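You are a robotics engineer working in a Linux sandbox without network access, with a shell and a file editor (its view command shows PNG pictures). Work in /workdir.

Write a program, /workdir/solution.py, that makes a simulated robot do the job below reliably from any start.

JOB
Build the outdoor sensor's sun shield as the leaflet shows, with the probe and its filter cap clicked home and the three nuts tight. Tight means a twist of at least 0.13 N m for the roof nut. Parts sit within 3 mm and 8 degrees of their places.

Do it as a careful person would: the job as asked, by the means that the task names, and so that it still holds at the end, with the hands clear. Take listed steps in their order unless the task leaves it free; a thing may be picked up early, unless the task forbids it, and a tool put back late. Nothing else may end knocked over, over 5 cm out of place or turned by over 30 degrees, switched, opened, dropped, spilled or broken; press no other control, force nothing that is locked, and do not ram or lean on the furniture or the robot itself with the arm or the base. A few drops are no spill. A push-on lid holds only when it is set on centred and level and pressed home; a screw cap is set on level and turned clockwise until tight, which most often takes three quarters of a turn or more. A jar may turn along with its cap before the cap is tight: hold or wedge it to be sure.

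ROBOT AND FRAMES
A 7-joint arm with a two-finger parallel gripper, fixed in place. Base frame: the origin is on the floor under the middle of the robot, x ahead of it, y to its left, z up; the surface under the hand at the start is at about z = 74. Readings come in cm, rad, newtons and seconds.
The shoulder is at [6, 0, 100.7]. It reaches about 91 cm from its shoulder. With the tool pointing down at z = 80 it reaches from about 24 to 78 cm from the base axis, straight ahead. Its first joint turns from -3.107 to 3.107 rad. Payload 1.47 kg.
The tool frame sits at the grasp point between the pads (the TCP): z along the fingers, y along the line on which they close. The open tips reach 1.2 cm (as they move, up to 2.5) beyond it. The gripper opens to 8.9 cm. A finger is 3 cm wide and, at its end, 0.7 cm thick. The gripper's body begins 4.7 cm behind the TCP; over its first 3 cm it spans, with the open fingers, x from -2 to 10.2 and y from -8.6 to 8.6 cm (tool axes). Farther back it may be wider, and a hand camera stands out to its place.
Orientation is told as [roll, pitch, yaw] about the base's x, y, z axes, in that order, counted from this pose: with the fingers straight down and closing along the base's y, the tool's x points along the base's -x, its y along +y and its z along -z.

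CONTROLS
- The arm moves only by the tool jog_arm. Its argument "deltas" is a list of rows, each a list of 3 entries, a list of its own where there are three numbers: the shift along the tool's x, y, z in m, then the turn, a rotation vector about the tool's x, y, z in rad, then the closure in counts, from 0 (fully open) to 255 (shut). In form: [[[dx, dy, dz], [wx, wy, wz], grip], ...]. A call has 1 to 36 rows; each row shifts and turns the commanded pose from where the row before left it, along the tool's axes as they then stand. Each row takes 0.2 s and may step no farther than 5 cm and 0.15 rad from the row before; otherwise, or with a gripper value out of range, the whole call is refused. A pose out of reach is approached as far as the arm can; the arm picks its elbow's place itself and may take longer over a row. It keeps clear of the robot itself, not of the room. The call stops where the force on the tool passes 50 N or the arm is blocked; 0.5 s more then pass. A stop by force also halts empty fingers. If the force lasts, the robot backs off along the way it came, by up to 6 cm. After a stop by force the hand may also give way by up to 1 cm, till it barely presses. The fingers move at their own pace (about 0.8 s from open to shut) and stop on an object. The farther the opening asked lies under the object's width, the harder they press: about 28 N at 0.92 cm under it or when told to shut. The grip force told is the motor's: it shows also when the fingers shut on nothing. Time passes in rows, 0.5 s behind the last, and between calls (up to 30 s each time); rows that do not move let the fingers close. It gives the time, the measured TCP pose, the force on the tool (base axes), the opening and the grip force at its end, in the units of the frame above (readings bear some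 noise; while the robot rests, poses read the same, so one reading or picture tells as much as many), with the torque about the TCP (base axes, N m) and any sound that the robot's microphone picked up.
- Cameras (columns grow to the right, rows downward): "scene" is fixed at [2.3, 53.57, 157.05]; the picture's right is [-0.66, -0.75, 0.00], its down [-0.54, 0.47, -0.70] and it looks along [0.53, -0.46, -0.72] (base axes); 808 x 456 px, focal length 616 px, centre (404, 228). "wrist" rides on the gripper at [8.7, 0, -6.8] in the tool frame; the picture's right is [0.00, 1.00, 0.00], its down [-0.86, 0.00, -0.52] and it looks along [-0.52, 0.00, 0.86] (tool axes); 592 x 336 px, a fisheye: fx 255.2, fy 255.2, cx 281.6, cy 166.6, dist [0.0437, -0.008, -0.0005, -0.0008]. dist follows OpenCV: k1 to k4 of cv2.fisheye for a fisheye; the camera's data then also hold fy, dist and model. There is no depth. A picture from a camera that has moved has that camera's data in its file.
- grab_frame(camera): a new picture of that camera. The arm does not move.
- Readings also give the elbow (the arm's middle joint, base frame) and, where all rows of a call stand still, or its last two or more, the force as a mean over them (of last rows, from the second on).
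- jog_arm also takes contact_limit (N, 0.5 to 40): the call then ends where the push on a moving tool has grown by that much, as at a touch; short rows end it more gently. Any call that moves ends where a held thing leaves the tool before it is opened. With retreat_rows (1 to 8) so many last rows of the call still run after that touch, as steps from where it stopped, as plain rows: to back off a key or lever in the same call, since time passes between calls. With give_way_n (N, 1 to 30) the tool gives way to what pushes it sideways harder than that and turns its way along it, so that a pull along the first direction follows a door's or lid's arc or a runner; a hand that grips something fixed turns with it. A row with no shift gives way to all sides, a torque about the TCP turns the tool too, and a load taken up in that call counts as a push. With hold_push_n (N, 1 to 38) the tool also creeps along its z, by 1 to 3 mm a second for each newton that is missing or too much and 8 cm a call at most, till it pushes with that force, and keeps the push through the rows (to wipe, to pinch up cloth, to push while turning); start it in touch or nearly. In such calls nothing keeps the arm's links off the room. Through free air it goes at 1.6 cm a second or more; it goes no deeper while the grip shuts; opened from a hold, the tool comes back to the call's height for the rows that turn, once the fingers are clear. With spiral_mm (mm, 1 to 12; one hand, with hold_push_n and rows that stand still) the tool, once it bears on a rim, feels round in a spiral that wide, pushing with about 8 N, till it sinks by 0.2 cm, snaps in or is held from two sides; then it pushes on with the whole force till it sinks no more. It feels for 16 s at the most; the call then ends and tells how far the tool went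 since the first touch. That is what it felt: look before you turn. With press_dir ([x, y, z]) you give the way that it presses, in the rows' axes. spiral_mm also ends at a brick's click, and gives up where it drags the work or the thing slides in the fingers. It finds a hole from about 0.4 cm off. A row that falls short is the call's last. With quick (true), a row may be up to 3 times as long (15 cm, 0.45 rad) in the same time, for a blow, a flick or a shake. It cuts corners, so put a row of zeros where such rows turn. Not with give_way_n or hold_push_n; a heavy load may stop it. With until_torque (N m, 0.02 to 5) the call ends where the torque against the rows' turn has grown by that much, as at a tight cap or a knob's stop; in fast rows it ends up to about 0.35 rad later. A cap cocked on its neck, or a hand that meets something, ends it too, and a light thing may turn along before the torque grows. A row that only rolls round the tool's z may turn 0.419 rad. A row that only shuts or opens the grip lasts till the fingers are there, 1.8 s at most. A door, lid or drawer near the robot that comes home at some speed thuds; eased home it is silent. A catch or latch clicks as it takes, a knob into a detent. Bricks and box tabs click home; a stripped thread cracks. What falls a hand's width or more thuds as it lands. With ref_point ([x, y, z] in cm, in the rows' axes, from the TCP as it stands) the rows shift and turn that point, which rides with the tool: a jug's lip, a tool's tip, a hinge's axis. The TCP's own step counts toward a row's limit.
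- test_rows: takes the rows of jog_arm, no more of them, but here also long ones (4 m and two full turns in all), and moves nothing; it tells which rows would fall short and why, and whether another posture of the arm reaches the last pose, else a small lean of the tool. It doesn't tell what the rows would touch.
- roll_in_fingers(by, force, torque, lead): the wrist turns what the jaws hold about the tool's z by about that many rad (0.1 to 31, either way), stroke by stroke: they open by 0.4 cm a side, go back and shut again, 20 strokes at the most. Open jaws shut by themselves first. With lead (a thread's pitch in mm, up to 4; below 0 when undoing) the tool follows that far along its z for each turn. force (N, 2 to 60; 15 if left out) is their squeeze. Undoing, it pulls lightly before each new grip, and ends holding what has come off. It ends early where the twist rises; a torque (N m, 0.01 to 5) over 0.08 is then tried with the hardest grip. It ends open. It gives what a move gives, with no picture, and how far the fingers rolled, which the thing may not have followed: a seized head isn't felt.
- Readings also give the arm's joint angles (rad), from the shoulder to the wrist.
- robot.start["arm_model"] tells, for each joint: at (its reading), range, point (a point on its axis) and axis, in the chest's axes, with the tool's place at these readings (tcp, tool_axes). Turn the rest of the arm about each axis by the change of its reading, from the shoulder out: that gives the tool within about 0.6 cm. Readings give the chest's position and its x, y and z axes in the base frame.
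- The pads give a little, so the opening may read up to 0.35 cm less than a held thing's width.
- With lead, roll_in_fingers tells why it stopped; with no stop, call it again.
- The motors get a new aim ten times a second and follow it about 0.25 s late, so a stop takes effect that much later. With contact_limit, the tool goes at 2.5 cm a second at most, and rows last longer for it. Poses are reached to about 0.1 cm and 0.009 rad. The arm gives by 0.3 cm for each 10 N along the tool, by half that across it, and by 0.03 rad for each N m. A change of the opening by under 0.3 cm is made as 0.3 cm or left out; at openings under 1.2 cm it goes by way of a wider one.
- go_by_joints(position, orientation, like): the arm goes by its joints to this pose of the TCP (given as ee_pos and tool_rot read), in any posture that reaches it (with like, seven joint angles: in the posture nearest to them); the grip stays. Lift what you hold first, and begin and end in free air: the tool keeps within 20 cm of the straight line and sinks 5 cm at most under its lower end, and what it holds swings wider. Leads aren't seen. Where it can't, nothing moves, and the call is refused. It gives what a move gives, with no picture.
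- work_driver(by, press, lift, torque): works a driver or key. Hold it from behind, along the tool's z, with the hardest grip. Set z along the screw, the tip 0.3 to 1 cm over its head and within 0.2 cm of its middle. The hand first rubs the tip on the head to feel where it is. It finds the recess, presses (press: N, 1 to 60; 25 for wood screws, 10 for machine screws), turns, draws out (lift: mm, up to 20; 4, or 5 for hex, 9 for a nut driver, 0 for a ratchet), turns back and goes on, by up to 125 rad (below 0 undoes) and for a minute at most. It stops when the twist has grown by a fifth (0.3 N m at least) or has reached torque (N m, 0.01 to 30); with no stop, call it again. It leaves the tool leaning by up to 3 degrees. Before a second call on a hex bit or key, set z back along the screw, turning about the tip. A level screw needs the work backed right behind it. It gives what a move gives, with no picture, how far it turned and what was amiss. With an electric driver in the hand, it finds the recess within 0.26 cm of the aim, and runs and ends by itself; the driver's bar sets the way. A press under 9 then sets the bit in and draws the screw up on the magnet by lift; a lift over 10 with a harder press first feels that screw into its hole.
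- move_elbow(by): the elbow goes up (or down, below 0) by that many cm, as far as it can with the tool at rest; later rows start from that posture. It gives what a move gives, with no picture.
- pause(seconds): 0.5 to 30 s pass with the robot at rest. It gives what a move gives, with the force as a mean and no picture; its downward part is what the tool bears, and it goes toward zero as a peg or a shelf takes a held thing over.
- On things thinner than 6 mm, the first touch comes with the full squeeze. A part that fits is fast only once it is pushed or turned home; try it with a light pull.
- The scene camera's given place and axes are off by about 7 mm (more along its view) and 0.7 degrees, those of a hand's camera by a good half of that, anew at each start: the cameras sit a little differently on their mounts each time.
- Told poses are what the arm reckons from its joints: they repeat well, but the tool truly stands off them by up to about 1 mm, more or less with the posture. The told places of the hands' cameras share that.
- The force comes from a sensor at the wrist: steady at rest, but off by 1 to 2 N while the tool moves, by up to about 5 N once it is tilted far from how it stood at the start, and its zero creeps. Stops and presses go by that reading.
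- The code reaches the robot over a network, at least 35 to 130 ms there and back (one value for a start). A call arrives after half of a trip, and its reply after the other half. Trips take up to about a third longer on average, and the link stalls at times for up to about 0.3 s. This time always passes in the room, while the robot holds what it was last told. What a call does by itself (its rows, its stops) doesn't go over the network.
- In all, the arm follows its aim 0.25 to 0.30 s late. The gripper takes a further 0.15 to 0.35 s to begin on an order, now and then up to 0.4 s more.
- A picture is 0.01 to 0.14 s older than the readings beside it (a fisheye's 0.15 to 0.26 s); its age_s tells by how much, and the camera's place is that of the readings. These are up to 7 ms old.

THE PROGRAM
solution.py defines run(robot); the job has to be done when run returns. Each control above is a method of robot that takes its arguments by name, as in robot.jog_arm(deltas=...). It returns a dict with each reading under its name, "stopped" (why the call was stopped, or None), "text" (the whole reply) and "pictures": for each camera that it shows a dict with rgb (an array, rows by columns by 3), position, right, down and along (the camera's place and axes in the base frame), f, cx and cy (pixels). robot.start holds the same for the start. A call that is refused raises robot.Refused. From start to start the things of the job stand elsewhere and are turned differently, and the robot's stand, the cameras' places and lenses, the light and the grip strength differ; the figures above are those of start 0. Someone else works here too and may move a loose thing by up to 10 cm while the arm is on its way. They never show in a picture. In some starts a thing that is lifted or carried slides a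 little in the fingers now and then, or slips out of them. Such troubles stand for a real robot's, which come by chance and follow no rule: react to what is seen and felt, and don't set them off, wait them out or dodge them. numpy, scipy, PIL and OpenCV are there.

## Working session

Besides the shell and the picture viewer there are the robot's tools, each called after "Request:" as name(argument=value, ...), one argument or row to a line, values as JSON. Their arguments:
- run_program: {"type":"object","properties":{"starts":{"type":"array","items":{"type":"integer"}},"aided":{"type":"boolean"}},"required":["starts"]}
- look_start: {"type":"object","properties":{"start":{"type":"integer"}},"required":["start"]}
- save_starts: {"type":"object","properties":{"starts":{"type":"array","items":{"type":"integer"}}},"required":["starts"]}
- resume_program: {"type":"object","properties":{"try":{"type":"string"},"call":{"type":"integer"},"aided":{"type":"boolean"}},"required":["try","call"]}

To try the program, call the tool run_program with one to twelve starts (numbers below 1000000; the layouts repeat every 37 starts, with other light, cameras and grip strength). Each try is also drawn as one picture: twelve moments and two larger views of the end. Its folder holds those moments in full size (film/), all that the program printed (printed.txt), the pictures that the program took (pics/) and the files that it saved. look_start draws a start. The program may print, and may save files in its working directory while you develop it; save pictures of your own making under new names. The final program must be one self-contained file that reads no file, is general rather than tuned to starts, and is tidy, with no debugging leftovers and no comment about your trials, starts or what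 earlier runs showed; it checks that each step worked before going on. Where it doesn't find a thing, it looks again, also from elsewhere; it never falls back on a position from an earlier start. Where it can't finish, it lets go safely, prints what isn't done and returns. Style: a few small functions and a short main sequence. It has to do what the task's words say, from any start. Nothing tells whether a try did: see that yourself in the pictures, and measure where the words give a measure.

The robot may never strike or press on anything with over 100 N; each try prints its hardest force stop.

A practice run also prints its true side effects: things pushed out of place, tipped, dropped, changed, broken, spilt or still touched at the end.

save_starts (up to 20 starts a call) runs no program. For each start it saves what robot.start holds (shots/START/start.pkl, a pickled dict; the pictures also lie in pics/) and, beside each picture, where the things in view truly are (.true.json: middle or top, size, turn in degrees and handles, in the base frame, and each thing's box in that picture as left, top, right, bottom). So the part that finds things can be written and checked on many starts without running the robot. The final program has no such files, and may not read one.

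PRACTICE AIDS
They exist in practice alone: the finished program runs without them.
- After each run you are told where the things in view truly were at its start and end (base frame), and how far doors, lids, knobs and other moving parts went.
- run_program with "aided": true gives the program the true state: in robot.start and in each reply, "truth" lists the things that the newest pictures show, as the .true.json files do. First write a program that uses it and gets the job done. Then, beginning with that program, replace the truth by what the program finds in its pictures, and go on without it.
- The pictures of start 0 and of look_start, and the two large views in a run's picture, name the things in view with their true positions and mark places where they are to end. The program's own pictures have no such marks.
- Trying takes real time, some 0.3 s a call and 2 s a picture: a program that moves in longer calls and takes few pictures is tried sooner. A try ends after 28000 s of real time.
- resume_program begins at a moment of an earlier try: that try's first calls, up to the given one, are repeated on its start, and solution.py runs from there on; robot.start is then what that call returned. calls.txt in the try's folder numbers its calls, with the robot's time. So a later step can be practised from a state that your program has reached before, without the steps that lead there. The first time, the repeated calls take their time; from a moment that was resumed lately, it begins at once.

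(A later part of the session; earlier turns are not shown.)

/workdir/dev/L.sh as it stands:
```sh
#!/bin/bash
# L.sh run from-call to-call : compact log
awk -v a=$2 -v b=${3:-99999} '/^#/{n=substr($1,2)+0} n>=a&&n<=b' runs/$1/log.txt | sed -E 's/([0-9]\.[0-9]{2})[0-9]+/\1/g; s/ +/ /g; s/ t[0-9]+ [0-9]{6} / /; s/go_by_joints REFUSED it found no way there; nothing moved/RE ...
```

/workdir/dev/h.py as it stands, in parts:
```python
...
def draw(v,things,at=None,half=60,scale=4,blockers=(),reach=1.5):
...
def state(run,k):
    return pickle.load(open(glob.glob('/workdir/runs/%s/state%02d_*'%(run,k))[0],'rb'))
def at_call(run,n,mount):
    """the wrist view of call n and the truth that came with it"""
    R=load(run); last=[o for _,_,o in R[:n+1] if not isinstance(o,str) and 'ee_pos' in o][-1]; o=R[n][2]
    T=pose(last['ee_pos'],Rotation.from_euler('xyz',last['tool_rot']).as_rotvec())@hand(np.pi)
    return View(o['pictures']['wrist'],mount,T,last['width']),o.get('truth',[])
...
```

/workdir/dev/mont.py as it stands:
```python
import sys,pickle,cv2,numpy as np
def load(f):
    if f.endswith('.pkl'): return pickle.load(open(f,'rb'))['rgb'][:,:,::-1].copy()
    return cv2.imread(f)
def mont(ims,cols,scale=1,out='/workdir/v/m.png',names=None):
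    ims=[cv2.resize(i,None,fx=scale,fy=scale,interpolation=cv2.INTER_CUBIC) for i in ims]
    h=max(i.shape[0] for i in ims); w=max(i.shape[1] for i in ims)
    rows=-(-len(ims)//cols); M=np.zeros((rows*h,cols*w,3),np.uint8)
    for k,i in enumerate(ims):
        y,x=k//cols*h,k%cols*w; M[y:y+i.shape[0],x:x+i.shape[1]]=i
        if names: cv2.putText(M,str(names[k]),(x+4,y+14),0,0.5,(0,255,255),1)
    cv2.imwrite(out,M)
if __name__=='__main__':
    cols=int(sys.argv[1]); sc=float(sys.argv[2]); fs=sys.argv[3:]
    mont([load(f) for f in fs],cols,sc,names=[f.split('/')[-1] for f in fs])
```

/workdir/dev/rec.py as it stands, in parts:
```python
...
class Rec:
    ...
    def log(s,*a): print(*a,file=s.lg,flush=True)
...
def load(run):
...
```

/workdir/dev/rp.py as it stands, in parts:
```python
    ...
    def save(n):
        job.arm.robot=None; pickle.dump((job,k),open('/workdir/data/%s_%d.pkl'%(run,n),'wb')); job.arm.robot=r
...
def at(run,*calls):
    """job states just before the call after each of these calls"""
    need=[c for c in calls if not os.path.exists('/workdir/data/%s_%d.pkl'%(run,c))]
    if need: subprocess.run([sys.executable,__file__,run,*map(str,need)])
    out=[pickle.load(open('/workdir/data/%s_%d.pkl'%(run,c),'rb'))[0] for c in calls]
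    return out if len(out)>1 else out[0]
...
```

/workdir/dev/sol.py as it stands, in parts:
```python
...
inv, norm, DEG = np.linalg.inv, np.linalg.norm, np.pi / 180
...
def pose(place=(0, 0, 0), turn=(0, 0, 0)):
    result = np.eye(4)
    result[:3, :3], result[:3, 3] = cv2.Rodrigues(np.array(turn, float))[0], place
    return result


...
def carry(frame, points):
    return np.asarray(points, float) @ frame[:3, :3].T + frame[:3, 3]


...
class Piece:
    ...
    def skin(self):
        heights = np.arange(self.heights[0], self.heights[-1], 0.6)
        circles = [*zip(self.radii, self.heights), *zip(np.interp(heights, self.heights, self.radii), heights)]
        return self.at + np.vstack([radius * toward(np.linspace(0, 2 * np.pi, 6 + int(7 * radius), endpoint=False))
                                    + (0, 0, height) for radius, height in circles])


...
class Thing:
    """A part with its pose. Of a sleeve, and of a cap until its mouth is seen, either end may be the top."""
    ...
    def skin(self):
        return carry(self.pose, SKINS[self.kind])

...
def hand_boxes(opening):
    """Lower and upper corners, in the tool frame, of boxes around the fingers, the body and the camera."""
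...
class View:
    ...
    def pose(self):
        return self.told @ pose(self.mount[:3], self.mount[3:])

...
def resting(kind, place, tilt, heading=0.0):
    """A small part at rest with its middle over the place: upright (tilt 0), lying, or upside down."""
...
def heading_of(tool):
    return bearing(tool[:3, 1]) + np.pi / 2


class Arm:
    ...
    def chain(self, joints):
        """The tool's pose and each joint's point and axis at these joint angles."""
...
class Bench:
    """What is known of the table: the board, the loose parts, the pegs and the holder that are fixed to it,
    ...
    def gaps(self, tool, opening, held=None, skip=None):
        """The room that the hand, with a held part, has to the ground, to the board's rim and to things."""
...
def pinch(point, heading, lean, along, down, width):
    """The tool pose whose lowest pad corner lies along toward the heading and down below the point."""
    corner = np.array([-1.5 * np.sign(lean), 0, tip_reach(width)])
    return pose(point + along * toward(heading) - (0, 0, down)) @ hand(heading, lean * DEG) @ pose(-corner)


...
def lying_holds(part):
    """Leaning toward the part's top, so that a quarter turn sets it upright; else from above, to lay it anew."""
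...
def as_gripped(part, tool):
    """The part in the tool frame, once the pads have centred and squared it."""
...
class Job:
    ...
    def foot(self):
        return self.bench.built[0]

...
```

```bash
cd /workdir; dev/L.sh 021_start33 538 590 | cut -c1-150
```

```text
#538 jog follow<creep<thread_on [65.55,-15.11,94.32] F [0.0,0.1,-0.3] w 1.25 
#539 jog follow<creep<thread_on [65.59,-15.03,94.16] F [-0.2,0.0,-0.3] w 1.25 
#540 jog follow<creep<thread_on [65.45,-15.09,94.03] F [0.0,0.6,-0.2] w 1.25 
#541 jog follow<creep<thread_on [65.53,-15.14,94.11] F [0.2,0.3,-0.2] w 1.25 
#542 jog follow<let_down [65.63,-15.12,93.19] F [2.9,-0.5,0.8] w 1.25 
#543 jog follow<let_down [65.63,-15.08,91.27] F [2.0,-0.5,1.1] w 1.25 
 > feel True [ 0.11 0. -2.53]
#544 jog follow<grip [65.54,-15.05,91.2] F [-0.3,0.2,-0.1] w 1.83 
#545 jog follow<is_seated [65.57,-15.13,97.19] F [0.2,-0.2,-0.3] w 1.83 
 > foot 0.6 [ 61.86 -15.08 74.86] [-0.03 0.01 -0.03] [ 0.02 -0. -0.31]
 > placed sleeve 0.65 [ 0.01 0.04 -0.06]
 T [('d foot',[62.0,-15.0,82.9],0),('sleeve',[65.2,-15.0,88.9],0)]
#547 jog follow<run [65.56,-15.13,97.19] F [0.1,-0.2,-0.3] w 1.83 
== step 10 sleeve cpu 147
#548 go_ travel<view_of<find<hover [49.92,-13.7,91.8] F [0.4,-0.2,0.2] w 1.83 
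#549 jog follow<travel<view_of [49.89,-13.72,85.74] F [0.5,-0.2,0.4] w 1.83 
#551 go_ travel<view_of<find<hover [45.42,-8.86,82.02] F [0.6,-2.0,2.4] w 1.83 
 > refit sleeve [ 51.11 -15.11 74.91] 0.8 0.97
 > grasp 1.36 0 True 180.0
#553 jog follow<grip [45.44,-8.9,82.02] F [0.8,-2.1,2.3] w 2.84 
#554 go_ travel<hover<pick<build [50.3,-15.12,86.69] F [0.4,-0.2,0.0] w 2.84 
#555 jog follow<travel<hover [50.29,-15.08,80.66] F [0.1,-0.1,0.0] w 2.84 
 > refit sleeve [ 51.09 -15.11 74.91] 0.84 0.94
 > grasp 0.85 0 True 180.0
#557 jog follow<pick<build [50.31,-15.17,78.09] F [0.1,0.0,0.1] w 2.84 
#558 jog follow<creep<pick [50.31,-15.04,77.66] F [0.4,0.0,0.1] w 2.84 
#559 jog follow<creep<pick [50.26,-15.15,77.47] F [0.3,0.2,0.1] w 2.84 
#560 jog follow<creep<pick [50.34,-15.05,77.2] F [0.0,0.0,-0.1] w 2.84 
#561 jog follow<creep<pick [50.32,-15.14,77.18] F [0.1,-0.1,-0.3] w 2.84 
#562 jog follow<creep<pick [50.18,-15.12,77.2] F [0.6,-0.2,0.4] w 2.84 
#563 jog follow<grip [50.18,-15.12,77.19] F [0.5,-0.3,0.3] w 1.25 
#564 jog follow<pick [50.2,-15.12,78.66] F [0.4,-0.3,0.4] w 1.25 
#565 jog follow<pick [50.21,-15.11,81.18] F [0.5,-0.3,-0.2] w 1.25 
 > held False 0.59 [ 0.02 0.01 -0. ] 0.0 0.58 [-0. 0.01 -0.02] 0.0
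#567 jog follow<travel [50.18,-15.08,102.2] F [0.0,-0.3,-0.6] w 1.25 
#568 REFUSED {'position': [61.07,-12.56,98.04],'orientation': [-0.00,-0.00,2.89],'like': [-0.22,0.31,-0.00,1.59,0.00,1.23,0.02]}
#569 jog follow<travel<approach [63.58,-11.15,98.56] F [0.8,-0.2,-0.2] w 1.16 
#570 jog follow<travel<approach [61.06,-12.53,98.03] F [0.4,-0.2,0.0] w 1.16 
#571 jog follow<travel<approach [61.11,-12.55,94.94] F [0.2,-0.5,0.2] w 1.16 
 > place 1.52 -14.53
 > held False 0.41 [-0.14 -0.09 0. ] 0.0 0.42 [-0. -0.02 0.12] 0.0
 > foot 0.65 [ 61.69 -15.08 74.84] [-0.17 -0.01 -0.02] [0.02 0.03 0.04]
#573 jog follow<approach<thread_on [61.14,-12.43,94.76] F [0.1,-0.2,0.1] w 1.16 
#574 jog follow<creep<thread_on [61.01,-12.55,94.69] F [0.2,-0.1,0.3] w 1.16 
#575 jog follow<creep<thread_on [61.08,-12.55,94.27] F [0.1,-0.6,0.0] w 1.16 
#576 jog follow<creep<thread_on [61.06,-12.56,94.17] F [0.0,-0.5,-0.2] w 1.16 
#577 jog follow<creep<thread_on [61.12,-12.43,94.06] F [0.1,-0.5,-0.2] w 1.16 
#578 jog follow<creep<thread_on [61.03,-12.54,94.1] F [-0.1,-0.2,-0.3] w 1.16 
#579 jog follow<let_down [61.01,-12.57,93.12] F [0.1,-0.5,0.1] w 1.16 
#580 jog follow<let_down [61.03,-12.55,91.42] F [0.3,-0.5,0.3] w 1.16 
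 > feel True [-0.04 -0.03 -2.4 ]
#581 jog follow<grip [61.03,-12.54,91.41] F [0.0,-0.1,-0.1] w 1.68 
#582 jog follow<is_seated [61.03,-12.58,97.55] F [0.0,-0.4,-0.1] w 1.68 
 > foot 0.66 [ 61.69 -15.09 74.87] [ 0. -0.01 0.03] [-0.05 0.04 1.14]
 > placed sleeve 0.72 [-0. -0.01 0.1 ]
 T [('d foot',[61.8,-15.0,82.9],0),('sleeve',[60.0,-12.3,88.9],0),('sleeve',[65.0,-14.9,88.9],0)]
#584 jog follow<run [61.02,-12.58,97.51] F [0.0,-0.3,0.1] w 1.68 
== step 11 sleeve cpu 162
#585 go_ travel<view_of<find<hover [50.51,-8.9,88.76] F [0.4,-0.7,-0.5] w 1.68 
#586 jog follow<travel<view_of [50.55,-8.89,85.75] F [0.0,-0.3,0.0] w 1.68 
#588 jog follow<travel [50.51,-8.9,88.83] F [0.1,-0.4,0.0] w 1.68 
#589 go_ travel<view_of<find<hover [52.92,-10.97,95.79] F [0.2,-0.5,0.0] w 1.68 
#590 jog follow<travel<view_of [52.97,-11.01,85.75] F [0.0,-0.3,0.1] w 1.68 
```

```bash
cd /workdir; dev/L.sh 021_start26 585 640 | cut -c1-150
```

```text
#585 jog follow<pick [60.83,-20.38,80.32] F [-0.1,-0.3,-0.1] w 2.04 
#586 jog follow<pick [60.8,-20.35,82.86] F [-0.2,-0.4,-0.3] w 2.04 
 > held False 0.3 [-0.01 0.05 -0. ] 0.0 0.29 [-0.01 0.03 -0. ] 0.0
#588 jog follow<travel [60.81,-20.3,97.78] F [0.0,-0.2,-0.4] w 2.04 
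#589 go_ travel<approach<thread_on<screw_on [55.65,-7.85,105.73] F [-0.2,-0.4,0.0] w 2.04 
#590 jog follow<travel<approach [55.63,-7.79,95.77] F [-0.1,-0.6,0.0] w 2.04 
 > place 0.77 -59.69
 > held False 0.49 [-0.07 -0. -0. ] 0.01 0.49 [-0.02 -0. 0.03] 0.01
 > foot 0.48 [56.94 -9.92 74.95] [-0.08 0.1 0.04] [ 0.02 0.01 -0.66]
#592 jog follow<approach<thread_on [55.61,-7.69,95.64] F [0.0,-0.5,0.2] w 2.04 
#593 jog follow<creep<thread_on [55.58,-7.72,95.44] F [-0.2,-0.5,0.1] w 2.04 
#594 jog follow<creep<thread_on [55.61,-7.7,95.15] F [-0.4,-0.4,-0.1] w 2.04 
#595 jog follow<creep<thread_on [55.62,-7.74,94.93] F [-0.3,-0.4,-0.1] w 2.04 
#596 jog follow<creep<thread_on [55.74,-7.7,94.92] F [-0.3,-0.5,-0.1] w 2.04 
#597 jog follow<creep<thread_on [55.54,-7.68,94.9] F [-0.3,-0.5,0.0] w 2.04 
#598 jog follow<enters [55.59,-7.61,94.51] F [0.3,-0.1,0.4] w 2.0 STOP 5
#599 jog follow<has_caught<enters [55.35,-7.67,94.51] F [3.4,0.0,-0.6] w 2.0 
#600 jog follow [55.26,-7.65,94.52] F [0.7,0.1,-0.1] w 2.0 STOP 5
#601 jog follow [55.26,-7.65,94.52] F [-0.2,0.6,-0.7] w 2.0 STOP 4
 > feel True [-0.35 0.05 -0.11]
#602 jog follow<grip [55.28,-7.73,94.5] F [-0.1,-0.3,0.0] w 2.52 
#603 jog follow<screw_on<fit_part [55.24,-7.04,94.57] F [-0.2,-0.5,-0.1] w 2.52 
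#604 rol <lambda><screw_on<fit_part [55.25,-7.13,94.55] F [-0.3,-0.7,0.1] w 3.08 {'fingers rolled': '2.49','strokes': '2'}
#605 jog follow<is_seated [55.2,-7.14,100.6] F [-0.2,-0.5,-0.2] w 2.6 
 > foot 0.56 [57.02 -9.89 74.96] [0.08 0.03 0.02] [-0.03 -0.01 -2.06]
 > placed nut 0.69 [-0.06 0.03 0.24]
 T [('d foot',[56.9,-9.9,82.9],0),('of nut',[60.1,-9.9,91.7],0),('of nut',[55.2,-7.1,91.7],0)]
#607 jog follow<run [55.2,-7.14,100.56] F [-0.3,-0.5,-0.2] w 2.6 
== step 15 nut cpu 160
#608 go_ travel<view_of<find<hover [44.82,-19.32,89.04] F [-0.2,-0.7,0.0] w 2.6 
#609 jog follow<travel<view_of [44.83,-19.34,86.0] F [-0.2,-0.7,0.1] w 2.6 
#611 go_ travel<view_of<find<hover [48.06,-18.94,86.04] F [-0.2,-0.6,0.0] w 2.6 
 > refit nut [ 46.34 -20.08 76.1 ] 0.2 0.99
 > grasp 6.46 2 False 0.0
#613 jog follow<grip [48.05,-18.93,86.05] F [-0.1,-0.7,0.1] w 3.6 
#614 go_ travel<hover<pick<build [44.61,-20.15,87.08] F [-0.2,-0.6,0.0] w 3.6 
#615 jog follow<travel<hover [44.57,-20.14,81.08] F [-0.2,-0.8,0.2] w 3.6 
 > refit nut [ 46.37 -20.01 76.1 ] 0.19 1.0
 > grasp 5.96 2 False 0.0
#617 jog follow<pick<build [44.63,-20.01,78.51] F [-0.3,-0.6,0.3] w 3.6 
#618 jog follow<creep<pick [44.63,-20.02,78.03] F [-0.4,-0.6,0.2] w 3.6 
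#619 jog follow<creep<pick [44.67,-20.09,77.8] F [-0.2,-0.7,-0.1] w 3.6 
#620 jog follow<creep<pick [44.64,-19.94,77.57] F [-0.2,-0.7,0.0] w 3.6 
#621 jog follow<creep<pick [44.63,-20.06,77.54] F [-0.6,-0.6,-0.2] w 3.6 
#622 jog follow<creep<pick [44.66,-19.97,77.55] F [-0.2,-0.6,-0.2] w 3.6 
#623 jog follow<grip [44.65,-19.98,77.56] F [-0.1,-0.6,0.1] w 2.08 
#624 jog follow<pick [44.64,-19.99,79.08] F [-0.2,-0.5,-0.3] w 2.08 
#625 jog follow<pick [44.52,-19.97,81.52] F [-0.2,-0.5,-0.1] w 2.08 
 > held False 0.22 [-0.03 0. -0. ] 0.0 0.17 [ 0.1 -0.39 -0. ] 0.0
#627 jog follow<travel [44.6,-20.03,96.64] F [-0.2,-0.4,0.0] w 2.08 
#628 go_ travel<put_down [51.89,-27.01,83.06] F [-0.4,-0.4,-0.1] w 2.08 
#629 jog follow<travel<put_down [51.84,-27.03,80.02] F [-0.3,-0.5,0.0] w 2.08 
 > put [ 53.11 -27.75 75.99] [ 0.87 -0.5 -0. ] 150.0 -24.97
#630 jog follow<put_down<build [51.81,-27.05,78.4] F [-0.2,-0.5,0.0] w 2.08 
#631 jog follow<put_down [51.86,-27.07,77.97] F [-0.3,-0.6,0.0] w 2.08 
#632 jog follow<grip [51.86,-27.07,77.98] F [-0.4,-0.6,0.1] w 3.28 
#633 jog follow<put_down [51.8,-27.02,80.96] F [0.0,-0.4,0.0] w 3.28 
#634 go_ travel<view_of<find<hover [51.44,-26.85,86.9] F [-0.1,-0.9,0.0] w 3.28 
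#636 go_ travel<view_of<find<hover [54.66,-26.76,86.9] F [-0.2,-0.6,-0.1] w 3.28 
 > refit nut [ 54.08 -28.07 75.99] 0.35 0.98
 > grasp 3.64 1 False 149.03
#638 jog follow<grip [54.65,-26.76,86.91] F [-0.2,-0.6,-0.1] w 3.6 
#639 go_ travel<hover<pick<build [52.72,-27.22,81.55] F [-0.3,-0.6,0.1] w 3.6 
 > refit nut [ 54.24 -28.21 76. ] 0.53 0.87
 > grasp 3.14 1 False 148.6
```

```bash
cd /workdir; cat > dev/t43.py <<'E'
import sys; sys.path.insert(0,'dev')
from h import *
import rp
for run,n in (('021_start33',554),('021_start33',589),('021_start26',634)):
    R=load(run); job=rp.at(run,n-1); arm=job.arm
    name,k,o=R[n]; print(run,n,name,np.round(k['position'],2),np.round(k['orientation'],2),'t',o['time']-arm.reply['time'])
    print(' from',arm.joints,'\n like',np.array(k['like']),'\n got ',np.array(o['joint angles']), 'opening',arm.opening)
    print(o['text'][:400])
    print(' foot',job.foot.middle,len(job.bench.built))
    for q in np.linspace(arm.joints,o['joint angles'],11):
        T,P,A=arm.chain(q); print('  ',T[:3,3].round(1),'head %.0f'%(heading_of(T)/DEG),'z',T[:3,2].round(2),np.round(job.bench.gaps(T,arm.opening),1),'cam',carry(T,(8.7,0,-6.8)).round(1))
E
python3 dev/t43.py
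```

```text
021_start33 554 go_by_joints [ 50.31 -15.11  86.7 ] [0. 0. 0.] t 7.300000000000068
 from [-0.093 -0.051 -0.059  2.679 -1.73   0.412  2.281] 
 like [-0.847  0.745  0.852  1.534  2.545 -1.139  0.129] 
 got  [-0.853  0.742  0.857  1.543  2.541 -1.133  0.131] opening 2.84
time: 928.1
ee_pos: [50.3, -15.12, 86.69]
tool_rot: [-0.002, -0.005, 0.001]
ft_force: [0.4, -0.2, 0.0]
moment: [0.03, 0.05, 0.01]
width: 2.84
grip_force: 0.0
joint angles: [-0.853, 0.742, 0.857, 1.543, 2.541, -1.133, 0.131]
elbow: [23.69, -14.2, 120.0]
chest position: [-0.0, -0.0, 100.7]
chest axes: [[1.0, 0.0, 0.0], [0.0, 1.0, 0.0], [0.0, 0.0, 1.0]]
 foot [ 61.861 -15.076  76.361] 11
   [45.4 -8.9 82.1] head -47 z [ 0.44 -0.47 -0.77] [5.2 6.6 5.3] cam [ 47.  -10.6  92.9]
   [49.9 -5.  82.8] head -53 z [ 0.41 -0.3  -0.86] [5.6 5.3 5.6] cam [51.2 -9.4 92.8]
   [56.4 -2.1 85.6] head -60 z [ 0.48 -0.13 -0.87] [7.2 7.9 3.8] cam [56.2 -8.9 94.3]
   [63.4 -2.  90.3] head -70 z [ 0.62 -0.01 -0.78] [11.8 14.8  3.7] cam [ 61.  -10.3  97.2]
   [69.1 -5.6 95.4] head -86 z [ 0.77 -0.02 -0.64] [16.9 21.4  5.5] cam [ 64.  -14.2 100.2]
   [ 71.9 -12.4  99.1] head 250 z [ 0.85 -0.15 -0.51] [20.  23.7  6.1] cam [ 64.2 -19.8 102. ]
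   [ 70.8 -20.3  99.8] head 221 z [ 0.81 -0.36 -0.46] [20.4 24.6  6.6] cam [ 61.  -25.3 101.3]
   [ 66.3 -26.3  97. ] head 200 z [ 0.65 -0.53 -0.53] [17.8 20.3  5.4] cam [ 55.5 -28.1  98.4]
   [ 59.9 -27.7  92. ] head 189 z [ 0.42 -0.57 -0.71] [13.4 15.2  2.7] cam [ 49.2 -26.9  94.7]
   [ 54.  -23.5  87.4] head 183 z [ 0.17 -0.38 -0.91] [9.1 9.2 2. ] cam [ 44.2 -21.9  92.4]
   [ 50.2 -15.1  86.6] head 180 z [ 0. -0. -1.] [10.2  9.3  4.7] cam [ 41.5 -15.1  93.4]
021_start33 589 go_by_joints [ 52.92 -11.    95.83] [ 0.   0.  -0.2] t 3.7999999999999545
 from [-0.108  0.045 -0.091  2.229  0.007  0.866  1.047] 
 like [-0.63   0.68   0.728  1.266  2.699 -1.355  0.28 ] 
 got  [-0.648  0.684  0.757  1.274  2.683 -1.353  0.295] opening 1.68
time: 988.0
ee_pos: [52.92, -10.97, 95.79]
tool_rot: [0.002, -0.003, -0.204]
ft_force: [0.2, -0.5, 0.0]
moment: [0.08, 0.02, 0.0]
width: 1.68
grip_force: 0.1
joint angles: [-0.648, 0.684, 0.757, 1.274, 2.683, -1.353, 0.295]
elbow: [25.3, -10.09, 120.98]
chest position: [-0.0, -0.0, 100.7]
chest axes: [[1.0, 0.0, 0.0], [0.0, 1.0, 0.0], [0.0, 0.0, 1.0]]
 foot [ 61.689 -15.09   76.373] 12
   [50.4 -8.9 88.8] head -72 z [ 0.  0. -1.] [11.3 11.4  5. ] cam [ 53.2 -17.2  95.6]
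   [59.5 -6.7 92.3] head -77 z [ 0.29  0.12 -0.95] [14.4 15.8  3.5] cam [ 59.5 -15.9  98.4]
   [66.9 -6.8 97. ] head -87 z [ 0.55  0.15 -0.82] [18.9 23.3  6.6] cam [ 64.2 -16.4 101.7]
   [ 72.   -9.2 101.6] head 257 z [ 0.74  0.09 -0.66] [23.5 26.1 10.1] cam [ 66.6 -18.4 104.6]
   [ 74.3 -13.4 104.9] head 234 z [ 0.85 -0.05 -0.53] [26.1 28.2 12. ] cam [ 66.6 -21.2 106.1]
   [ 73.9 -18.2 105.9] head 209 z [ 0.85 -0.24 -0.47] [26.6 29.3 12.5] cam [ 64.4 -23.6 105.7]
   [ 71.3 -21.9 104.4] head 190 z [ 0.77 -0.41 -0.5 ] [24.6 26.8 11.4] cam [ 60.6 -24.5 103.7]
   [ 67.  -23.3 101.1] head 179 z [ 0.61 -0.5  -0.62] [21.9 23.   9. ] cam [ 56.  -23.  101.1]
   [ 62.1 -21.6  97.4] head 172 z [ 0.4  -0.46 -0.79] [19.1 21.   5.1] cam [ 51.4 -19.3  99.2]
   [ 57.2 -17.1  95.2] head 169 z [ 0.2  -0.28 -0.94] [17.1 17.7  2.5] cam [ 47.5 -14.1  99.5]
   [ 52.9 -11.   95.8] head 168 z [ 0.  0. -1.] [18.3 18.4  6.1] cam [ 44.4  -9.3 102.6]
021_start26 634 go_by_joints [ 51.46 -26.89  86.92] [0.   0.   2.66] t 3.599999999999909
 from [ 0.003  0.62  -0.817  1.913 -2.079 -0.545 -0.96 ] 
 like [-0.537  0.302  0.003  1.949 -0.001  0.89  -0.052] 
 got  [-0.482  0.302 -0.056  1.95   0.019  0.892 -0.068] opening 3.28
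time: 1092.1
ee_pos: [51.44, -26.85, 86.9]
tool_rot: [0.0, -0.002, 2.662]
ft_force: [-0.1, -0.9, 0.0]
moment: [0.11, -0.03, 0.0]
width: 3.28
grip_force: 0.1
joint angles: [-0.482, 0.302, -0.056, 1.95, 0.019, 0.892, -0.068]
elbow: [18.0, -6.59, 127.1]
chest position: [0.0, 0.02, 100.72]
chest axes: [[1.0, 0.0, 0.0], [0.0, 1.0, 0.0], [0.0, 0.0, 1.0]]
 foot [57.02  -9.889 76.461] 16
   [ 51.8 -27.   81. ] head 150 z [ 0.37 -0.21 -0.91] [3.1 4.3 2.2] cam [ 42.5 -21.6  83.5]
   [ 56.3 -29.   82.8] head 135 z [ 0.47 -0.3  -0.83] [4.6 6.  3.5] cam [ 48.4 -21.4  83.7]
   [ 59.2 -31.6  85. ] head 120 z [ 0.51 -0.41 -0.76] [6.3 9.2 4. ] cam [ 53.7 -22.   85.1]
   [ 60.6 -34.3  87.1] head 103 z [ 0.5  -0.5  -0.71] [ 8.2 12.9  4.9] cam [ 58.  -23.6  87.2]
   [ 60.6 -36.8  88.6] head 83 z [ 0.43 -0.57 -0.69] [ 9.9 14.5  7.2] cam [ 61.1 -25.8  89.6]
   [ 59.4 -38.5  89.4] head 60 z [ 0.34 -0.61 -0.72] [10.7 14.7 11.9] cam [ 62.9 -28.4  91.8]
   [ 57.5 -39.1  89.3] head 36 z [ 0.24 -0.59 -0.77] [10.8 14.  12. ] cam [ 63.4 -30.7  93.5]
   [ 55.4 -38.3  88.7] head 15 z [ 0.14 -0.52 -0.84] [10.3 12.2 11.5] cam [ 62.9 -32.5  94.4]
   [ 53.5 -35.9  87.7] head -2 z [ 0.06 -0.39 -0.92] [ 9.5 10.7  9.7] cam [ 61.8 -33.3  94.6]
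   [ 52.1 -32.   87. ] head -16 z [ 0.01 -0.21 -0.98] [9.  9.9 7.5] cam [ 60.4 -32.8  94.3]
   [ 51.4 -26.9  86.9] head -27 z [-0. -0. -1.] [9.5 9.7 6.4] cam [ 59.1 -30.9  93.7]
```

```bash
cd /workdir; cat > dev/t44.py <<'E'
import sys; sys.path.insert(0,'dev')
from h import *
rows=[]
for s in (27,29,17,16,33,13,15,14,20,22,26,35):
    run='021_start%d'%s; R=load(run); arm=state(run,0)[0].arm; last=None; lastname=None
    L={int(l.split()[0][1:]):l for l in open('runs/%s/log.txt'%run) if l.startswith('#')}
    for n,(a,k,o) in enumerate(R):
        if a=='go_by_joints':
            q0=np.array(last['joint angles']); q1=np.array(k['like']) if isinstance(o,str) else np.array(o['joint angles'])
            P=np.array([arm.chain(q)[0][:3,3] for q in np.linspace(q0,q1,15)]); d=P[-1]-P[0]; t=np.clip((P-P[0])@d/(d@d+1e-9),0,1)
            dev=norm(P-P[0]-t[:,None]*d,axis=1).max(); sink=min(P[0,2],P[-1,2])-P[:,2].min()
            pure='follow<travel' in L.get(n-1,'') and 'view_of' not in L.get(n-1,'')[:0] and L[n-1].split()[1]=='jog' and R[n-1][1]['deltas'][0][0][2]<0
            rows.append((s,n,isinstance(o,str),pure,0 if isinstance(o,str) else o['time']-last['time'],np.abs(q1-q0).max(),np.abs(q1-q0)[:6].max(),dev,sink,max(abs(q0[4]),abs(q1[4])),np.abs(q1-k['like']).max(),last['grip_force']>5,norm(d)))
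        if not isinstance(o,str) and 'ee_pos' in o: last=o
A=np.array(rows,float); np.save('data/t44.npy',A)
E
python3 dev/t44.py; python3 - <<'E'
import numpy as np
np.set_printoptions(suppress=True,linewidth=170,precision=2)
A=np.load('/workdir/data/t44.npy'); print(len(A),'refused',A[:,2].sum(),'flipped',(A[:,9]>1.75).sum(),'dev>17',(A[:,7]>17).sum(),'dev>17 unflipped',((A[:,7]>17)&(A[:,9]<1.75)).sum())
print('refused: start n . . . dq dq6 dev sink J5 . held dist'); print(A[A[:,2]>0][:,[0,1,5,6,7,8,9,11,12]])
P=A[(A[:,3]>0)&(A[:,2]==0)]
for held in (0,1):
    Q=P[P[:,11]==held]; X=np.c_[np.ones(len(Q)),Q[:,5],Q[:,12]]; c=np.linalg.lstsq(X,Q[:,4],rcond=None)[0]; r=Q[:,4]-X@c; print(held,len(Q),c,r.std()); print(Q[np.argsort(-np.abs(r))[:6]][:,[0,1,4,5,6,7,8,9,10,12]])
E
```

```text
1227 refused 33.0 flipped 39 dev>17 17 dev>17 unflipped 7
refused: start n . . . dq dq6 dev sink J5 . held dist
[[ 27.    39.     1.33   0.83   3.03   0.     1.98   1.    19.1 ]
 [ 27.    84.     1.91   1.89  12.82   0.     1.03   1.    23.19]
 [ 27.   349.     2.4    0.9    8.72   0.     0.28   1.    54.87]
 [ 27.   646.     2.81   2.46  21.28   0.33   2.47   1.    27.12]
 [ 29.    84.     1.92   1.7    7.74   0.     0.76   1.    17.95]
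 [ 29.   444.     2.65   2.65  22.47   0.83   2.65   1.    15.74]
 [ 29.   515.     1.89   1.18   7.96   0.22   0.71   1.    23.16]
 [ 29.   669.     5.15   1.6    6.23   5.35   0.78   1.    19.08]
 [ 29.   771.     2.35   2.35  14.57   5.77   0.95   1.     4.47]
 [ 17.    37.     2.04   2.04   8.63   0.     1.34   1.    17.28]
 [ 17.   107.     2.61   2.61  23.27   0.38   1.11   1.    20.7 ]
 [ 16.   136.     2.75   1.14   5.64   0.     1.1    1.    17.71]
 [ 16.   554.     2.43   1.08   2.52   0.     0.89   1.    10.46]
 [ 16.   642.     2.1    1.83   6.5    5.51   0.88   1.    23.04]
 [ 33.    39.     1.35   0.84   3.08   0.     1.98   1.    19.08]
 [ 33.    81.     2.18   1.8   13.75   0.     1.5    1.    34.51]
 [ 33.   153.     2.58   2.58  19.03   1.34   0.87   1.    18.67]
 [ 33.   568.     2.75   2.75  28.29   0.     2.62   1.    11.91]
 [ 33.   604.     2.73   2.73  27.45   0.     2.65   1.    13.69]
 [ 13.   106.     1.78   1.78  17.87   0.12   1.15   1.    23.17]
 [ 13.   594.     3.42   0.33   0.59   0.08   0.83   1.     2.53]
 [ 15.   229.     2.26   2.26  17.33   0.     0.88   1.    25.08]
 [ 15.   703.     2.96   2.96  28.62   0.     2.94   1.    15.45]
 [ 14.   135.     1.46   1.46   9.64   0.25   0.86   1.    14.93]
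 [ 20.   136.     2.19   2.19  14.56   0.     0.51   1.    25.11]
 [ 20.   474.     2.64   2.64  10.37   0.     1.36   1.    16.79]
 [ 20.   608.     2.14   1.18   1.65   0.     0.69   1.    20.35]
 [ 22.   488.     2.2    1.5    3.08   0.     1.25   1.    12.68]
 [ 22.   596.     1.79   1.79   6.82   2.38   0.69   1.    19.15]
 [ 22.   653.     2.8    2.8   11.31   0.     2.09   1.    27.76]
 [ 26.   110.     1.88   1.88  16.18   0.57   0.86   1.    21.47]
 [ 26.   461.     1.52   1.14   4.78   0.     1.18   1.    17.6 ]
 [ 35.   114.     2.12   2.12  20.3    0.26   1.21   1.    22.23]]
0 258 [0.91 1.06 0.01] 0.22479678027111277
[[ 27.    68.     3.8    1.71   1.71  11.66   0.27   0.68   0.01  17.18]
 [ 33.   282.     2.5    0.73   0.44   1.26   0.     0.08   0.02  22.22]
 [ 13.   276.     2.8    0.95   0.59   3.24   0.     0.02   0.02  34.21]
 [ 17.   194.     2.5    0.76   0.36   1.32   0.     0.01   0.01  22.33]
 [ 20.   229.     2.7    0.95   0.48   1.58   0.     0.01   0.01  22.53]
 [ 33.   511.     2.     0.35   0.35   0.64   0.     0.02   0.01  14.2 ]]
1 206 [1.03 1.06 0.  ] 0.3293712167500701
[[ 26.   628.     4.5    1.29   1.01   4.13   0.42   2.13   0.01  16.91]
 [ 16.   669.     4.7    2.16   1.34   5.92   0.     1.19   0.03  28.39]
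 [ 27.   672.     4.5    2.37   0.53   1.59   1.29   0.52   0.02   2.3 ]
 [ 13.   497.     4.2    2.09   1.47   5.48   0.     1.01   0.06   9.56]
 [ 26.   652.     3.4    1.47   1.47   4.74   1.61   1.31   0.01   6.57]
 [ 15.   786.     2.1    0.33   0.33   0.67   0.     0.14   0.04  15.4 ]]
```

```bash
cd /workdir; cat > dev/t45.py <<'E'
import sys; sys.path.insert(0,'dev')
from h import *
np.set_printoptions(precision=1)
A=np.load('data/t44.npy')
for s in (27,29,17,16,33,13,15,14,20,22,26,35):
    R=load('021_start%d'%s)
    for n in A[(A[:,0]==s)&(A[:,2]>0),1].astype(int):
        k=R[n][1]; q0=[o for _,_,o in R[:n] if not isinstance(o,str) and 'ee_pos' in o][-1]
        m=n+1
        while len(R[m][1]['deltas'])==36 and norm(np.subtract(R[m][2]['ee_pos'],k['position']))>.4: m+=1
        o=R[m][2]; print(s,n,np.array(q0['joint angles'])[2:],np.array(k['like'])[2:],np.array(o['joint angles'])[2:],'%.1fs'%(o['time']-q0['time']),o['stopped'] or '')
E
python3 dev/t45.py
```

```text
27 39 [ 1.   1.9 -1.2 -0.1  0.4] [ 0.2  1.9 -2.  -0.6  1.7] [ 1.9  2.3 -1.1  0.2  0.5] 3.1s 
27 84 [-0.1  0.8 -0.4  1.3 -1.3] [ 0.1  2.4 -1.  -0.6  0.6] [ 1.3  2.5 -0.7 -0.4  0.2] 5.6s 
27 349 [-0.   0.3  0.   1.  -0.1] [-0.1  1.2 -0.3  1.5  2.3] [-0.4  1.2 -0.1  1.5  2.2] 6.9s 
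27 646 [ 0.1  2.2  1.1  1.5 -2.2] [ 1.2  1.6  2.5 -1.   0.6] [0.7 2.3 0.2 0.6 3.1] 9.4s 
29 84 [-0.1  1.1 -0.5  1.3 -1.4] [-0.   2.5 -0.8 -0.4  0.6] [-0.5  2.6 -0.5 -0.4  0.3] 5.4s 
29 444 [ 0.9  1.5  2.6 -1.3  0.2] [-0.   1.4  0.   1.3  0.2] [ 0.1  1.4 -0.   1.3  0.2] 8.0s 
29 515 [0.1 1.8 0.4 0.6 2.3] [ 0.   2.6 -0.7 -0.6  0.4] [-0.   2.6 -0.7 -0.6  0.4] 6.2s 
29 669 [-0.8  2.5  0.2  0.1  3. ] [ 0.2  1.3  0.8  1.5 -2.2] [ 0.3  1.3  0.7  1.4 -2.2] 12.7s 
29 771 [-0.1  1.  -0.4  1.6 -0.9] [ 0.3  2.3 -1.  -0.7  0.3] [ 0.9  2.4 -0.6 -0.5 -0.3] 5.4s 
17 37 [-0.3  1.1 -0.8  1.4  2. ] [ 0.1  2.4 -1.3 -0.6  0.9] [-0.2  2.4 -1.4 -0.6  0.9] 5.1s 
17 107 [0.1 0.5 0.1 2.  0.4] [ 0.1  2.5 -1.1 -0.7  0.6] [ 0.8  2.5 -1.1 -0.7  0.6] 6.8s 
16 136 [-0.1  1.7 -0.5  0.7 -1.9] [ 0.1  2.4 -1.1 -0.4  0.8] [ 1.3  2.4 -1.1 -0.4  0.8] 6.4s 
16 554 [0.2 2.6 0.2 0.3 3. ] [ 0.1  2.5 -0.9 -0.6  0.5] [ 0.2  2.5 -0.9 -0.6  0.5] 7.0s 
16 642 [-0.   2.7 -0.1 -0.5  0. ] [ 0.3  1.4  0.9  1.3 -2.1] [ 0.9  1.4  0.4  1.1 -1.8] 6.1s 
33 39 [ 1.   1.9 -1.2 -0.1  0.4] [ 0.2  1.9 -2.  -0.6  1.7] [ 1.9  2.3 -1.1  0.2  0.5] 3.2s 
33 81 [-0.1  1.4 -0.4  1.3 -1. ] [ 0.1  2.2 -1.5 -0.5  1.2] [ 1.7  2.3 -1.3 -0.1  0.7] 6.5s 
33 153 [0.1 0.4 0.1 1.9 0.5] [ 0.1  2.4 -0.9 -0.6  0.4] [ 0.8  2.5 -0.7 -0.6  0.2] 6.1s 
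33 568 [ 0.9  1.2  2.6 -1.5  0. ] [-0.   1.6  0.   1.2  0. ] [-0.   1.6  0.   1.2  0. ] 9.0s 
33 604 [ 0.9  1.3  2.7 -1.5  0.1] [ 0.   1.5 -0.   1.2 -0.1] [ 0.   1.5 -0.   1.2 -0.1] 8.9s 
13 106 [0.1 1.2 0.5 1.3 1.2] [-0.1  2.6 -1.1 -0.5  0.8] [-0.5  2.6 -1.1 -0.4  0.7] 5.6s 
13 594 [0.1 1.7 0.6 1.1 1.1] [ 0.2  1.5  0.8  1.4 -2.3] [ 0.7  1.6  0.5  1.2 -2.1] 7.0s 
15 229 [-0.1  0.6 -0.3  1.7 -0.9] [-0.   2.7 -0.9 -0.6  0.5] [ 0.4  2.6 -0.9 -0.6  0.6] 5.8s 
15 703 [-1.1  1.8 -2.9 -1.1 -0.4] [-0.   1.2  0.   1.7  0.1] [-0.3  1.2  0.1  1.7 -0. ] 9.5s 
14 135 [-0.1  1.8 -0.6  0.7 -1.8] [ 0.   2.7  0.9 -0.6 -0.5] [-0.   2.7  0.9 -0.6 -0.5] 6.0s 
20 136 [0.1 0.6 0.3 1.7 0.9] [-0.   2.8 -0.5 -0.5  0.3] [ 0.2  2.7 -0.6 -0.6  0.4] 6.0s 
20 474 [-0.2  2.7  1.3  0.1  1.7] [ 0.   2.5 -1.4 -0.8  0.7] [-0.5  2.5 -1.4 -0.8  0.7] 7.1s 
20 608 [ 0.   2.9  0.7 -0.9 -0.2] [0.1 2.2 0.7 0.3 1.9] [-0.1  2.2  0.8  0.4  1.9] 6.1s 
22 488 [0.2 2.7 0.3 0.4 2.9] [ 0.1  2.4 -1.2 -0.7  0.7] [-0.   2.4 -1.2 -0.7  0.7] 7.0s 
22 596 [-0.1  2.8 -0.7 -1.1  0.1] [0.1 1.9 0.5 0.7 1.6] [0.1 1.9 0.5 0.7 1.6] 6.3s 
22 653 [ 0.7  2.6  0.7 -0.1 -0.5] [ 0.5  2.1 -2.1 -0.4  1.7] [ 0.5  2.4  1.4  0.2 -1.5] 4.2s 
26 110 [0.1 1.2 0.5 1.3 1.2] [-0.   2.7 -0.9 -0.6  0.5] [ 0.3  2.6 -0.9 -0.6  0.6] 5.3s 
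26 461 [-0.   2.7  1.2  0.3  1.5] [ 0.   2.8  0.  -0.5 -0. ] [ 0.1  2.8  0.  -0.5 -0. ] 6.4s 
35 114 [0.1 0.9 0.3 1.6 0.9] [-0.1  2.5 -1.2 -0.5  0.8] [-0.3  2.6 -1.2 -0.5  0.8] 6.0s 
```

```bash
cd /workdir; dev/L.sh 021_start33 22 48 | cut -c1-140 | grep -v 'creep<pick'; echo; dev/L.sh 021_start15 24 74 | cut -c1-140| grep -v 'creep<pick\|survey'
```

```text
 > refit probe [ 71.94 -24.98 78.31] 0.5 0.94
 > grasp 0.54 0 False 0.0
#23 jog follow<grip [65.56,-30.51,85.48] F [-0.4,-0.1,0.5] w 2.95 
#24 jog follow<travel [65.53,-30.47,88.48] F [0.1,0.0,0.1] w 2.95 
#25 go_ travel<hover<pick<build [69.93,-25.04,86.36] F [0.3,-1.6,2.7] w 2.95 
#26 jog follow<travel<hover [70.0,-24.96,83.35] F [0.5,-1.4,2.8] w 2.95 
 > refit probe [ 72.03 -24.99 78.31] 0.44 0.94
 > grasp 0.04 0 False 0.0
#28 jog follow<pick<build [70.03,-24.96,80.75] F [0.5,-1.6,2.6] w 2.95 
#34 jog follow<grip [70.17,-24.94,79.84] F [-0.1,-1.8,2.8] w 1.4 
#35 jog follow<pick [70.07,-25.01,81.32] F [0.2,-1.2,2.4] w 1.4 
#36 jog follow<pick [70.08,-24.93,83.81] F [0.2,-1.4,2.3] w 1.4 
 > held False 0.45 [ 0.02 -0.04 -0. ] 0.01 0.43 [ 0.01 -0.04 -0. ] 0.01
#38 jog follow<travel [70.09,-24.94,98.75] F [0.2,-1.2,2.4] w 1.4 
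#39 REFUSED {'position': [60.07,-14.93,111.55],'orientation': [-0.00,1.04,3.13],'like': [-0.76,0.00,0.17,1.93,-1.98,-0.55,1.72]}
#40 jog follow<travel<approach [60.04,-15.0,111.55] F [0.2,-1.4,2.5] w 1.4 
#41 jog follow<travel<approach [60.08,-14.94,96.49] F [0.5,-1.4,2.4] w 1.4 
 > place 2.46 0.09
 > held False 0.47 [-0.08 0.01 -0. ] 0.02 0.46 [-0.08 0.01 -0. ] 0.02
 > foot 0.89 [ 62.09 -14.98 74.97] [ 0.14 -0.02 0.04] [-0.09 -0.06 0.19]
#43 jog follow<approach<thread_on [60.27,-15.05,96.41] F [0.5,-1.5,2.5] w 1.4 
 !! probe: it sits askew in the fingers; looking again
#44 jog follow<travel [60.35,-15.02,102.42] F [0.0,-1.5,2.3] w 1.4 
#45 go_ travel<put_down [65.95,12.51,95.04] F [0.6,-1.0,1.8] w 1.4 
#46 jog follow<travel<put_down [65.93,12.5,79.99] F [0.3,-1.6,1.6] w 1.4 
 > put [66. 10.97 75.69] [ 0. 1. -0.] 90.0 -30.1
#47 jog follow<put_down<build [65.93,12.52,78.41] F [0.3,-1.6,1.8] w 1.4 
#48 jog follow<put_down [65.95,12.54,77.94] F [0.4,-1.3,2.1] w 1.4 

#24 go_ travel<hover<pick<build [65.03,-19.99,86.34] F [0.8,0.4,-0.1] w 2.97 
#25 jog follow<travel<hover [65.02,-20.02,83.32] F [0.8,0.4,0.0] w 2.97 
 > refit probe [ 66.96 -20.01 78.31] 0.37 0.96
 > grasp 0.04 0 False 0.0
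#27 jog follow<pick<build [65.0,-19.97,80.75] F [0.7,0.2,-0.1] w 2.97 
#33 jog follow<grip [65.1,-20.02,79.9] F [0.8,0.5,-0.3] w 1.41 
#34 jog follow<pick [65.05,-20.02,81.39] F [0.6,0.3,-0.5] w 1.41 
#35 jog follow<pick [65.06,-20.04,83.9] F [0.8,0.6,-0.4] w 1.41 
 > held False 0.28 [-0.01 -0.08 -0. ] 0.01 0.28 [-0.01 -0.08 -0. ] 0.0
#37 jog follow<travel [65.11,-20.04,98.88] F [0.9,0.9,-0.1] w 1.41 
#38 go_ travel<approach<thread_on<push_in [55.06,-9.98,102.75] F [0.8,0.9,-0.4] w 1.41 
#39 jog follow<travel<approach [55.01,-10.01,96.72] F [0.6,0.4,-0.4] w 1.41 
 > place 3.02 0.28
 > held False 0.39 [-0. -0. -0.] 0.01 0.39 [-0. -0. -0.] 0.02
 > foot 0.8 [ 56.99 -10.08 75. ] [ 0.06 -0.03 -0.05] [ 0.01 -0.05 -0. ]
#41 jog follow<approach<thread_on [55.2,-9.96,96.53] F [1.0,0.6,-0.2] w 1.41 
 !! probe: it sits askew in the fingers; looking again
#42 jog follow<travel [55.1,-10.02,102.47] F [0.7,0.8,-0.4] w 0.0 STOP 4: the held thing left the tool; the commanded pose is {'heard': 'thu
 !! probe: it slipped out of the fingers; looking again
#53 go_ travel<view_of<look_at_foot<take_stock [55.44,-9.75,96.79] F [0.5,0.5,-0.1] w 0.0 
 > stock [56.96 -9.98 76.46] 0.31
#55 jog follow<travel [55.46,-9.75,99.78] F [0.9,0.3,-0.3] w 0.0 
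#56 go_ travel<view_of<find<hover [58.62,-18.27,89.62] F [0.6,0.6,-0.2] w 0.0 
#57 jog follow<travel<view_of [58.63,-18.35,86.61] F [0.7,0.5,-0.2] w 0.0 
#59 go_ travel<view_of<find<hover [61.79,-17.55,86.63] F [0.5,0.3,-0.1] w 0.0 
 > refit probe [ 60.51 -18.87 75.69] 0.33 0.86
 > grasp 7.71 2 False 256.62
#61 jog follow<grip [61.78,-17.56,86.63] F [0.6,0.3,0.0] w 7.81 
#62 jog follow<travel [61.77,-17.57,92.66] F [0.7,0.4,-0.1] w 7.81 
#63 go_ travel<hover<pick<build [60.26,-19.92,90.68] F [0.7,0.4,0.3] w 7.81 
#64 jog follow<travel<hover [60.28,-19.96,80.7] F [0.6,0.7,-0.1] w 7.81 
 > refit probe [ 60.52 -18.87 75.69] 0.24 0.9
 > grasp 7.22 2 False 256.0
#66 jog follow<pick<build [60.25,-19.98,78.06] F [0.8,0.4,-0.3] w 7.81 
#72 jog follow<grip [60.36,-19.94,77.52] F [-1.1,1.2,6.0] w 2.09 
#73 jog follow<grip [60.41,-19.96,77.5] F [0.6,0.7,-0.2] w 7.83 
#74 jog follow<pick [60.23,-19.91,81.14] F [0.5,0.3,-0.1] w 7.83 
 !! probe: the fingers did not close on it; looking again
```

```bash
cd /workdir; cat > dev/t46.py <<'E'
import sys; sys.path.insert(0,'dev')
from h import *
b=Bench(pose((60,0,75)),np.array([16,40])); foot=Thing('foot',pose((57,0,75))); b.built=[foot]
def parts(tool,opening):
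    boxes=hand_boxes(opening); local=carry(inv(tool),foot.skin())[:,None]
    d=norm(np.maximum(np.maximum(boxes[:,0]-local,local-boxes[:,1]),0),axis=-1); return d.min(0).round(2),(foot.skin()[d.min(1).argmin()]-(57,0,75)).round(1)
top=np.array([57,0,75+8.2])
for lean,along,down in((60,-.55,4.1),(60,-.4,4.1),(60,-.3,4.1),(63,-.55,4.1),(65,-.55,4.1),(60,-.55,3.8)):
    print('probe',lean,along,down,*parts(pinch(top,0,lean,along,down,1.38),1.4),parts(pinch(top,0,lean,along,down,1.38),1.95)[0].min())
top=np.array([57,0,75+9.2])
print('cap',*parts(pinch(top,0,60,-.55,2.05,1.6),1.6))
for kind,z in(('probe',2),('cap',7)):
    p=resting(kind,(50,20,75),np.pi/2,0); tool,w,_=next(lying_holds(p)); held=as_gripped(p,tool)
    T=foot.pose@pose((0,0,z))@inv(held.pose); print(kind,'lying',heading_of(T)/DEG,*parts(T,w),parts(T,w+.55)[0].min())
E
python3 dev/t46.py; grep -h '> place ' runs/021_start*/log.txt | awk '$3>1.9' | sort -k3 -n | tr '\n' ' ' | sed 's/ *> place//g'
```

```text
probe 60 -0.55 4.1 [1.09 1.09 0.59 0.59 0.33 0.33 2.85 4.47 0.47] [-1.8 -2.7  9. ] 0.32
probe 60 -0.4 4.1 [1.09 1.09 0.59 0.59 0.19 0.19 2.7  4.32 0.39] [-1.8 -2.7  9. ] 0.19
probe 60 -0.3 4.1 [1.09 1.09 0.59 0.59 0.1  0.1  2.6  4.22 0.32] [-1.8 -2.7  9. ] 0.1
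probe 63 -0.55 4.1 [1.09 1.09 0.59 0.59 0.6  0.6  3.23 5.01 0.88] [-1.7 -2.5  6. ] 0.32
probe 65 -0.55 4.1 [1.09 1.09 0.59 0.59 0.77 0.77 3.46 5.36 1.2 ] [-1.7 -2.5  6. ] 0.32
probe 60 -0.55 3.8 [1.09 1.09 0.59 0.59 0.41 0.41 2.85 4.47 0.58] [-1.8 -2.7  9. ] 0.32
cap [0.99 0.99 0.49 0.49 0.33 0.33 2.85 4.86 1.86] [-1.8 -2.7 12. ]
probe lying 0.0 [0.67 0.67 0.6  0.6  0.74 0.74 3.25 4.89 0.55] [-1.8 -2.7 15.7] 0.33
cap lying 0.0 [0.99 0.99 0.49 0.49 0.63 0.63 3.15 4.81 1.49] [-1.7 -2.5  7.8] 0.22
 1.91 -0.27 1.96 14.99 1.96 15.55 1.99 15.54 2.0 0.13 2.01 -0.47 2.01 0.41 2.02 -45.53 2.04 -15.43 2.1 15.1 2.2 -0.09 2.24 -15.5 2.26 -0.45 2.28 12.46 2.44 -0.34 2.46 0.09 3.02 0.28 
```

```bash
cd /workdir; cat dev/t41.py; cat > dev/t47.py <<'E'
import sys; sys.path.insert(0,'dev')
from h import *
import rp
run='021_start15'; m=state(run,0)[0].arm.mount; ims=[]
for n in (58,60,65):
    v,tr=at_call(run,n,m); t=[t for t in tr if 'probe' in t['name']]; print(t)
    ims.append(draw(v,[],(60.5,-18.9,75.7),70,3))
cv2.imwrite('v/m.png',np.hstack(ims))
E
python3 dev/t47.py; dev/L.sh 021_start15 75 150 | cut -c1-140| grep '>\|!!' | grep -v '^#'
```

```text
"""nuts and probe in the close views of a batch, pairwise"""
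from h import *
np.set_printoptions(precision=1)
for f in sorted(glob.glob('data/dark_021*'))[int(sys.argv[1])::2]:
    run=f[10:-4]; D=pickle.load(open(f,'rb')); out=[]
    for (n,step,v,truth),(_,_,v2,tr2) in zip(D[::2],D[1::2]):
        V=[v,v2]
        for u in V: u.rgb=np.float32(u.rgb)
        job=state(run,step)[0]; b=job.bench; ft=[t for t in truth if 'foot' in t['name']]
        ax=v.pose[:3,:3]@v.pose[:3,:3].T@carry(v.tool@pose(-v.tool[:3,3]@v.tool[:3,:3]),(-.36,0,.933)); c=v.eye+ax*(76-v.eye[2])/ax[2]
        if step==0: c=v.eye+ax*(78-v.eye[2])/ax[2]
        b.loose=[t for t in b.loose if t.kind!='nut']; b.take_stock(V,c,11)
        for t in b.loose:
            if t.kind==('nut' if step else 'probe') and apart(t.middle,c)<11:
                job.refit(V,t); out.append('%d:%s a%.2f'%(n,versus([t],truth+tr2),agreement(V[-1:],t,b.things)))
    print(run[9:],*out,sep='  ',flush=True)
[{'name': 'sensor probe', 'centre': [60.6, -18.6, 75.7], 'size': [1.4, 1.4, 6.2], 'yaw': -97.0, 'tilt': 90, 'foot_top_z': [74.7, 76.6]}]
[{'name': 'sensor probe', 'centre': [60.6, -18.6, 75.7], 'size': [1.4, 1.4, 6.2], 'yaw': -97.0, 'tilt': 90, 'foot_top_z': [74.7, 76.6]}]
[{'name': 'sensor probe', 'centre': [60.6, -18.6, 75.7], 'size': [1.4, 1.4, 6.2], 'yaw': -97.0, 'tilt': 90, 'foot_top_z': [74.7, 76.6]}]
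 > stock [ 56.91 -10.03 76.39] 0.25
 > refit probe [ 61.77 -18.02 75.69] 0.27 0.91
 > grasp 7.79 2 False -63.13
 > refit probe [ 61.84 -17.97 75.69] 0.23 0.99
 > grasp 7.36 2 False -63.11
 > held False 0.14 [ 0.03 -0.06 0. ] 0.0 0.14 [-0.7 -0.01 -0.01] 0.0
 > put [64.93 -0.13 75.7 ] [ 0.87 0.5 -0. ] 120.0 0.0
 > refit probe [65.27 -0.71 75.7 ] 0.37 0.83
 > grasp 6.46 2 False 11.67
 > refit probe [65.23 -0.71 75.7 ] 0.46 0.95
 > grasp 5.96 2 False 11.63
 > held False 0.4 [ 0.03 -0.06 -0. ] 0.0 0.4 [ 0.04 -0.04 -0.01] 0.0
 > put [64.93 -0.13 75.69] [ 0.87 -0.5 -0. ] -30.0 0.29
 > refit probe [65.02 -0.23 75.69] 0.45 0.79
 > grasp 0.59 0 False -30.23
 > refit probe [64.96 -0.24 75.68] 0.44 0.99
 > grasp 0.09 0 False -28.85
```

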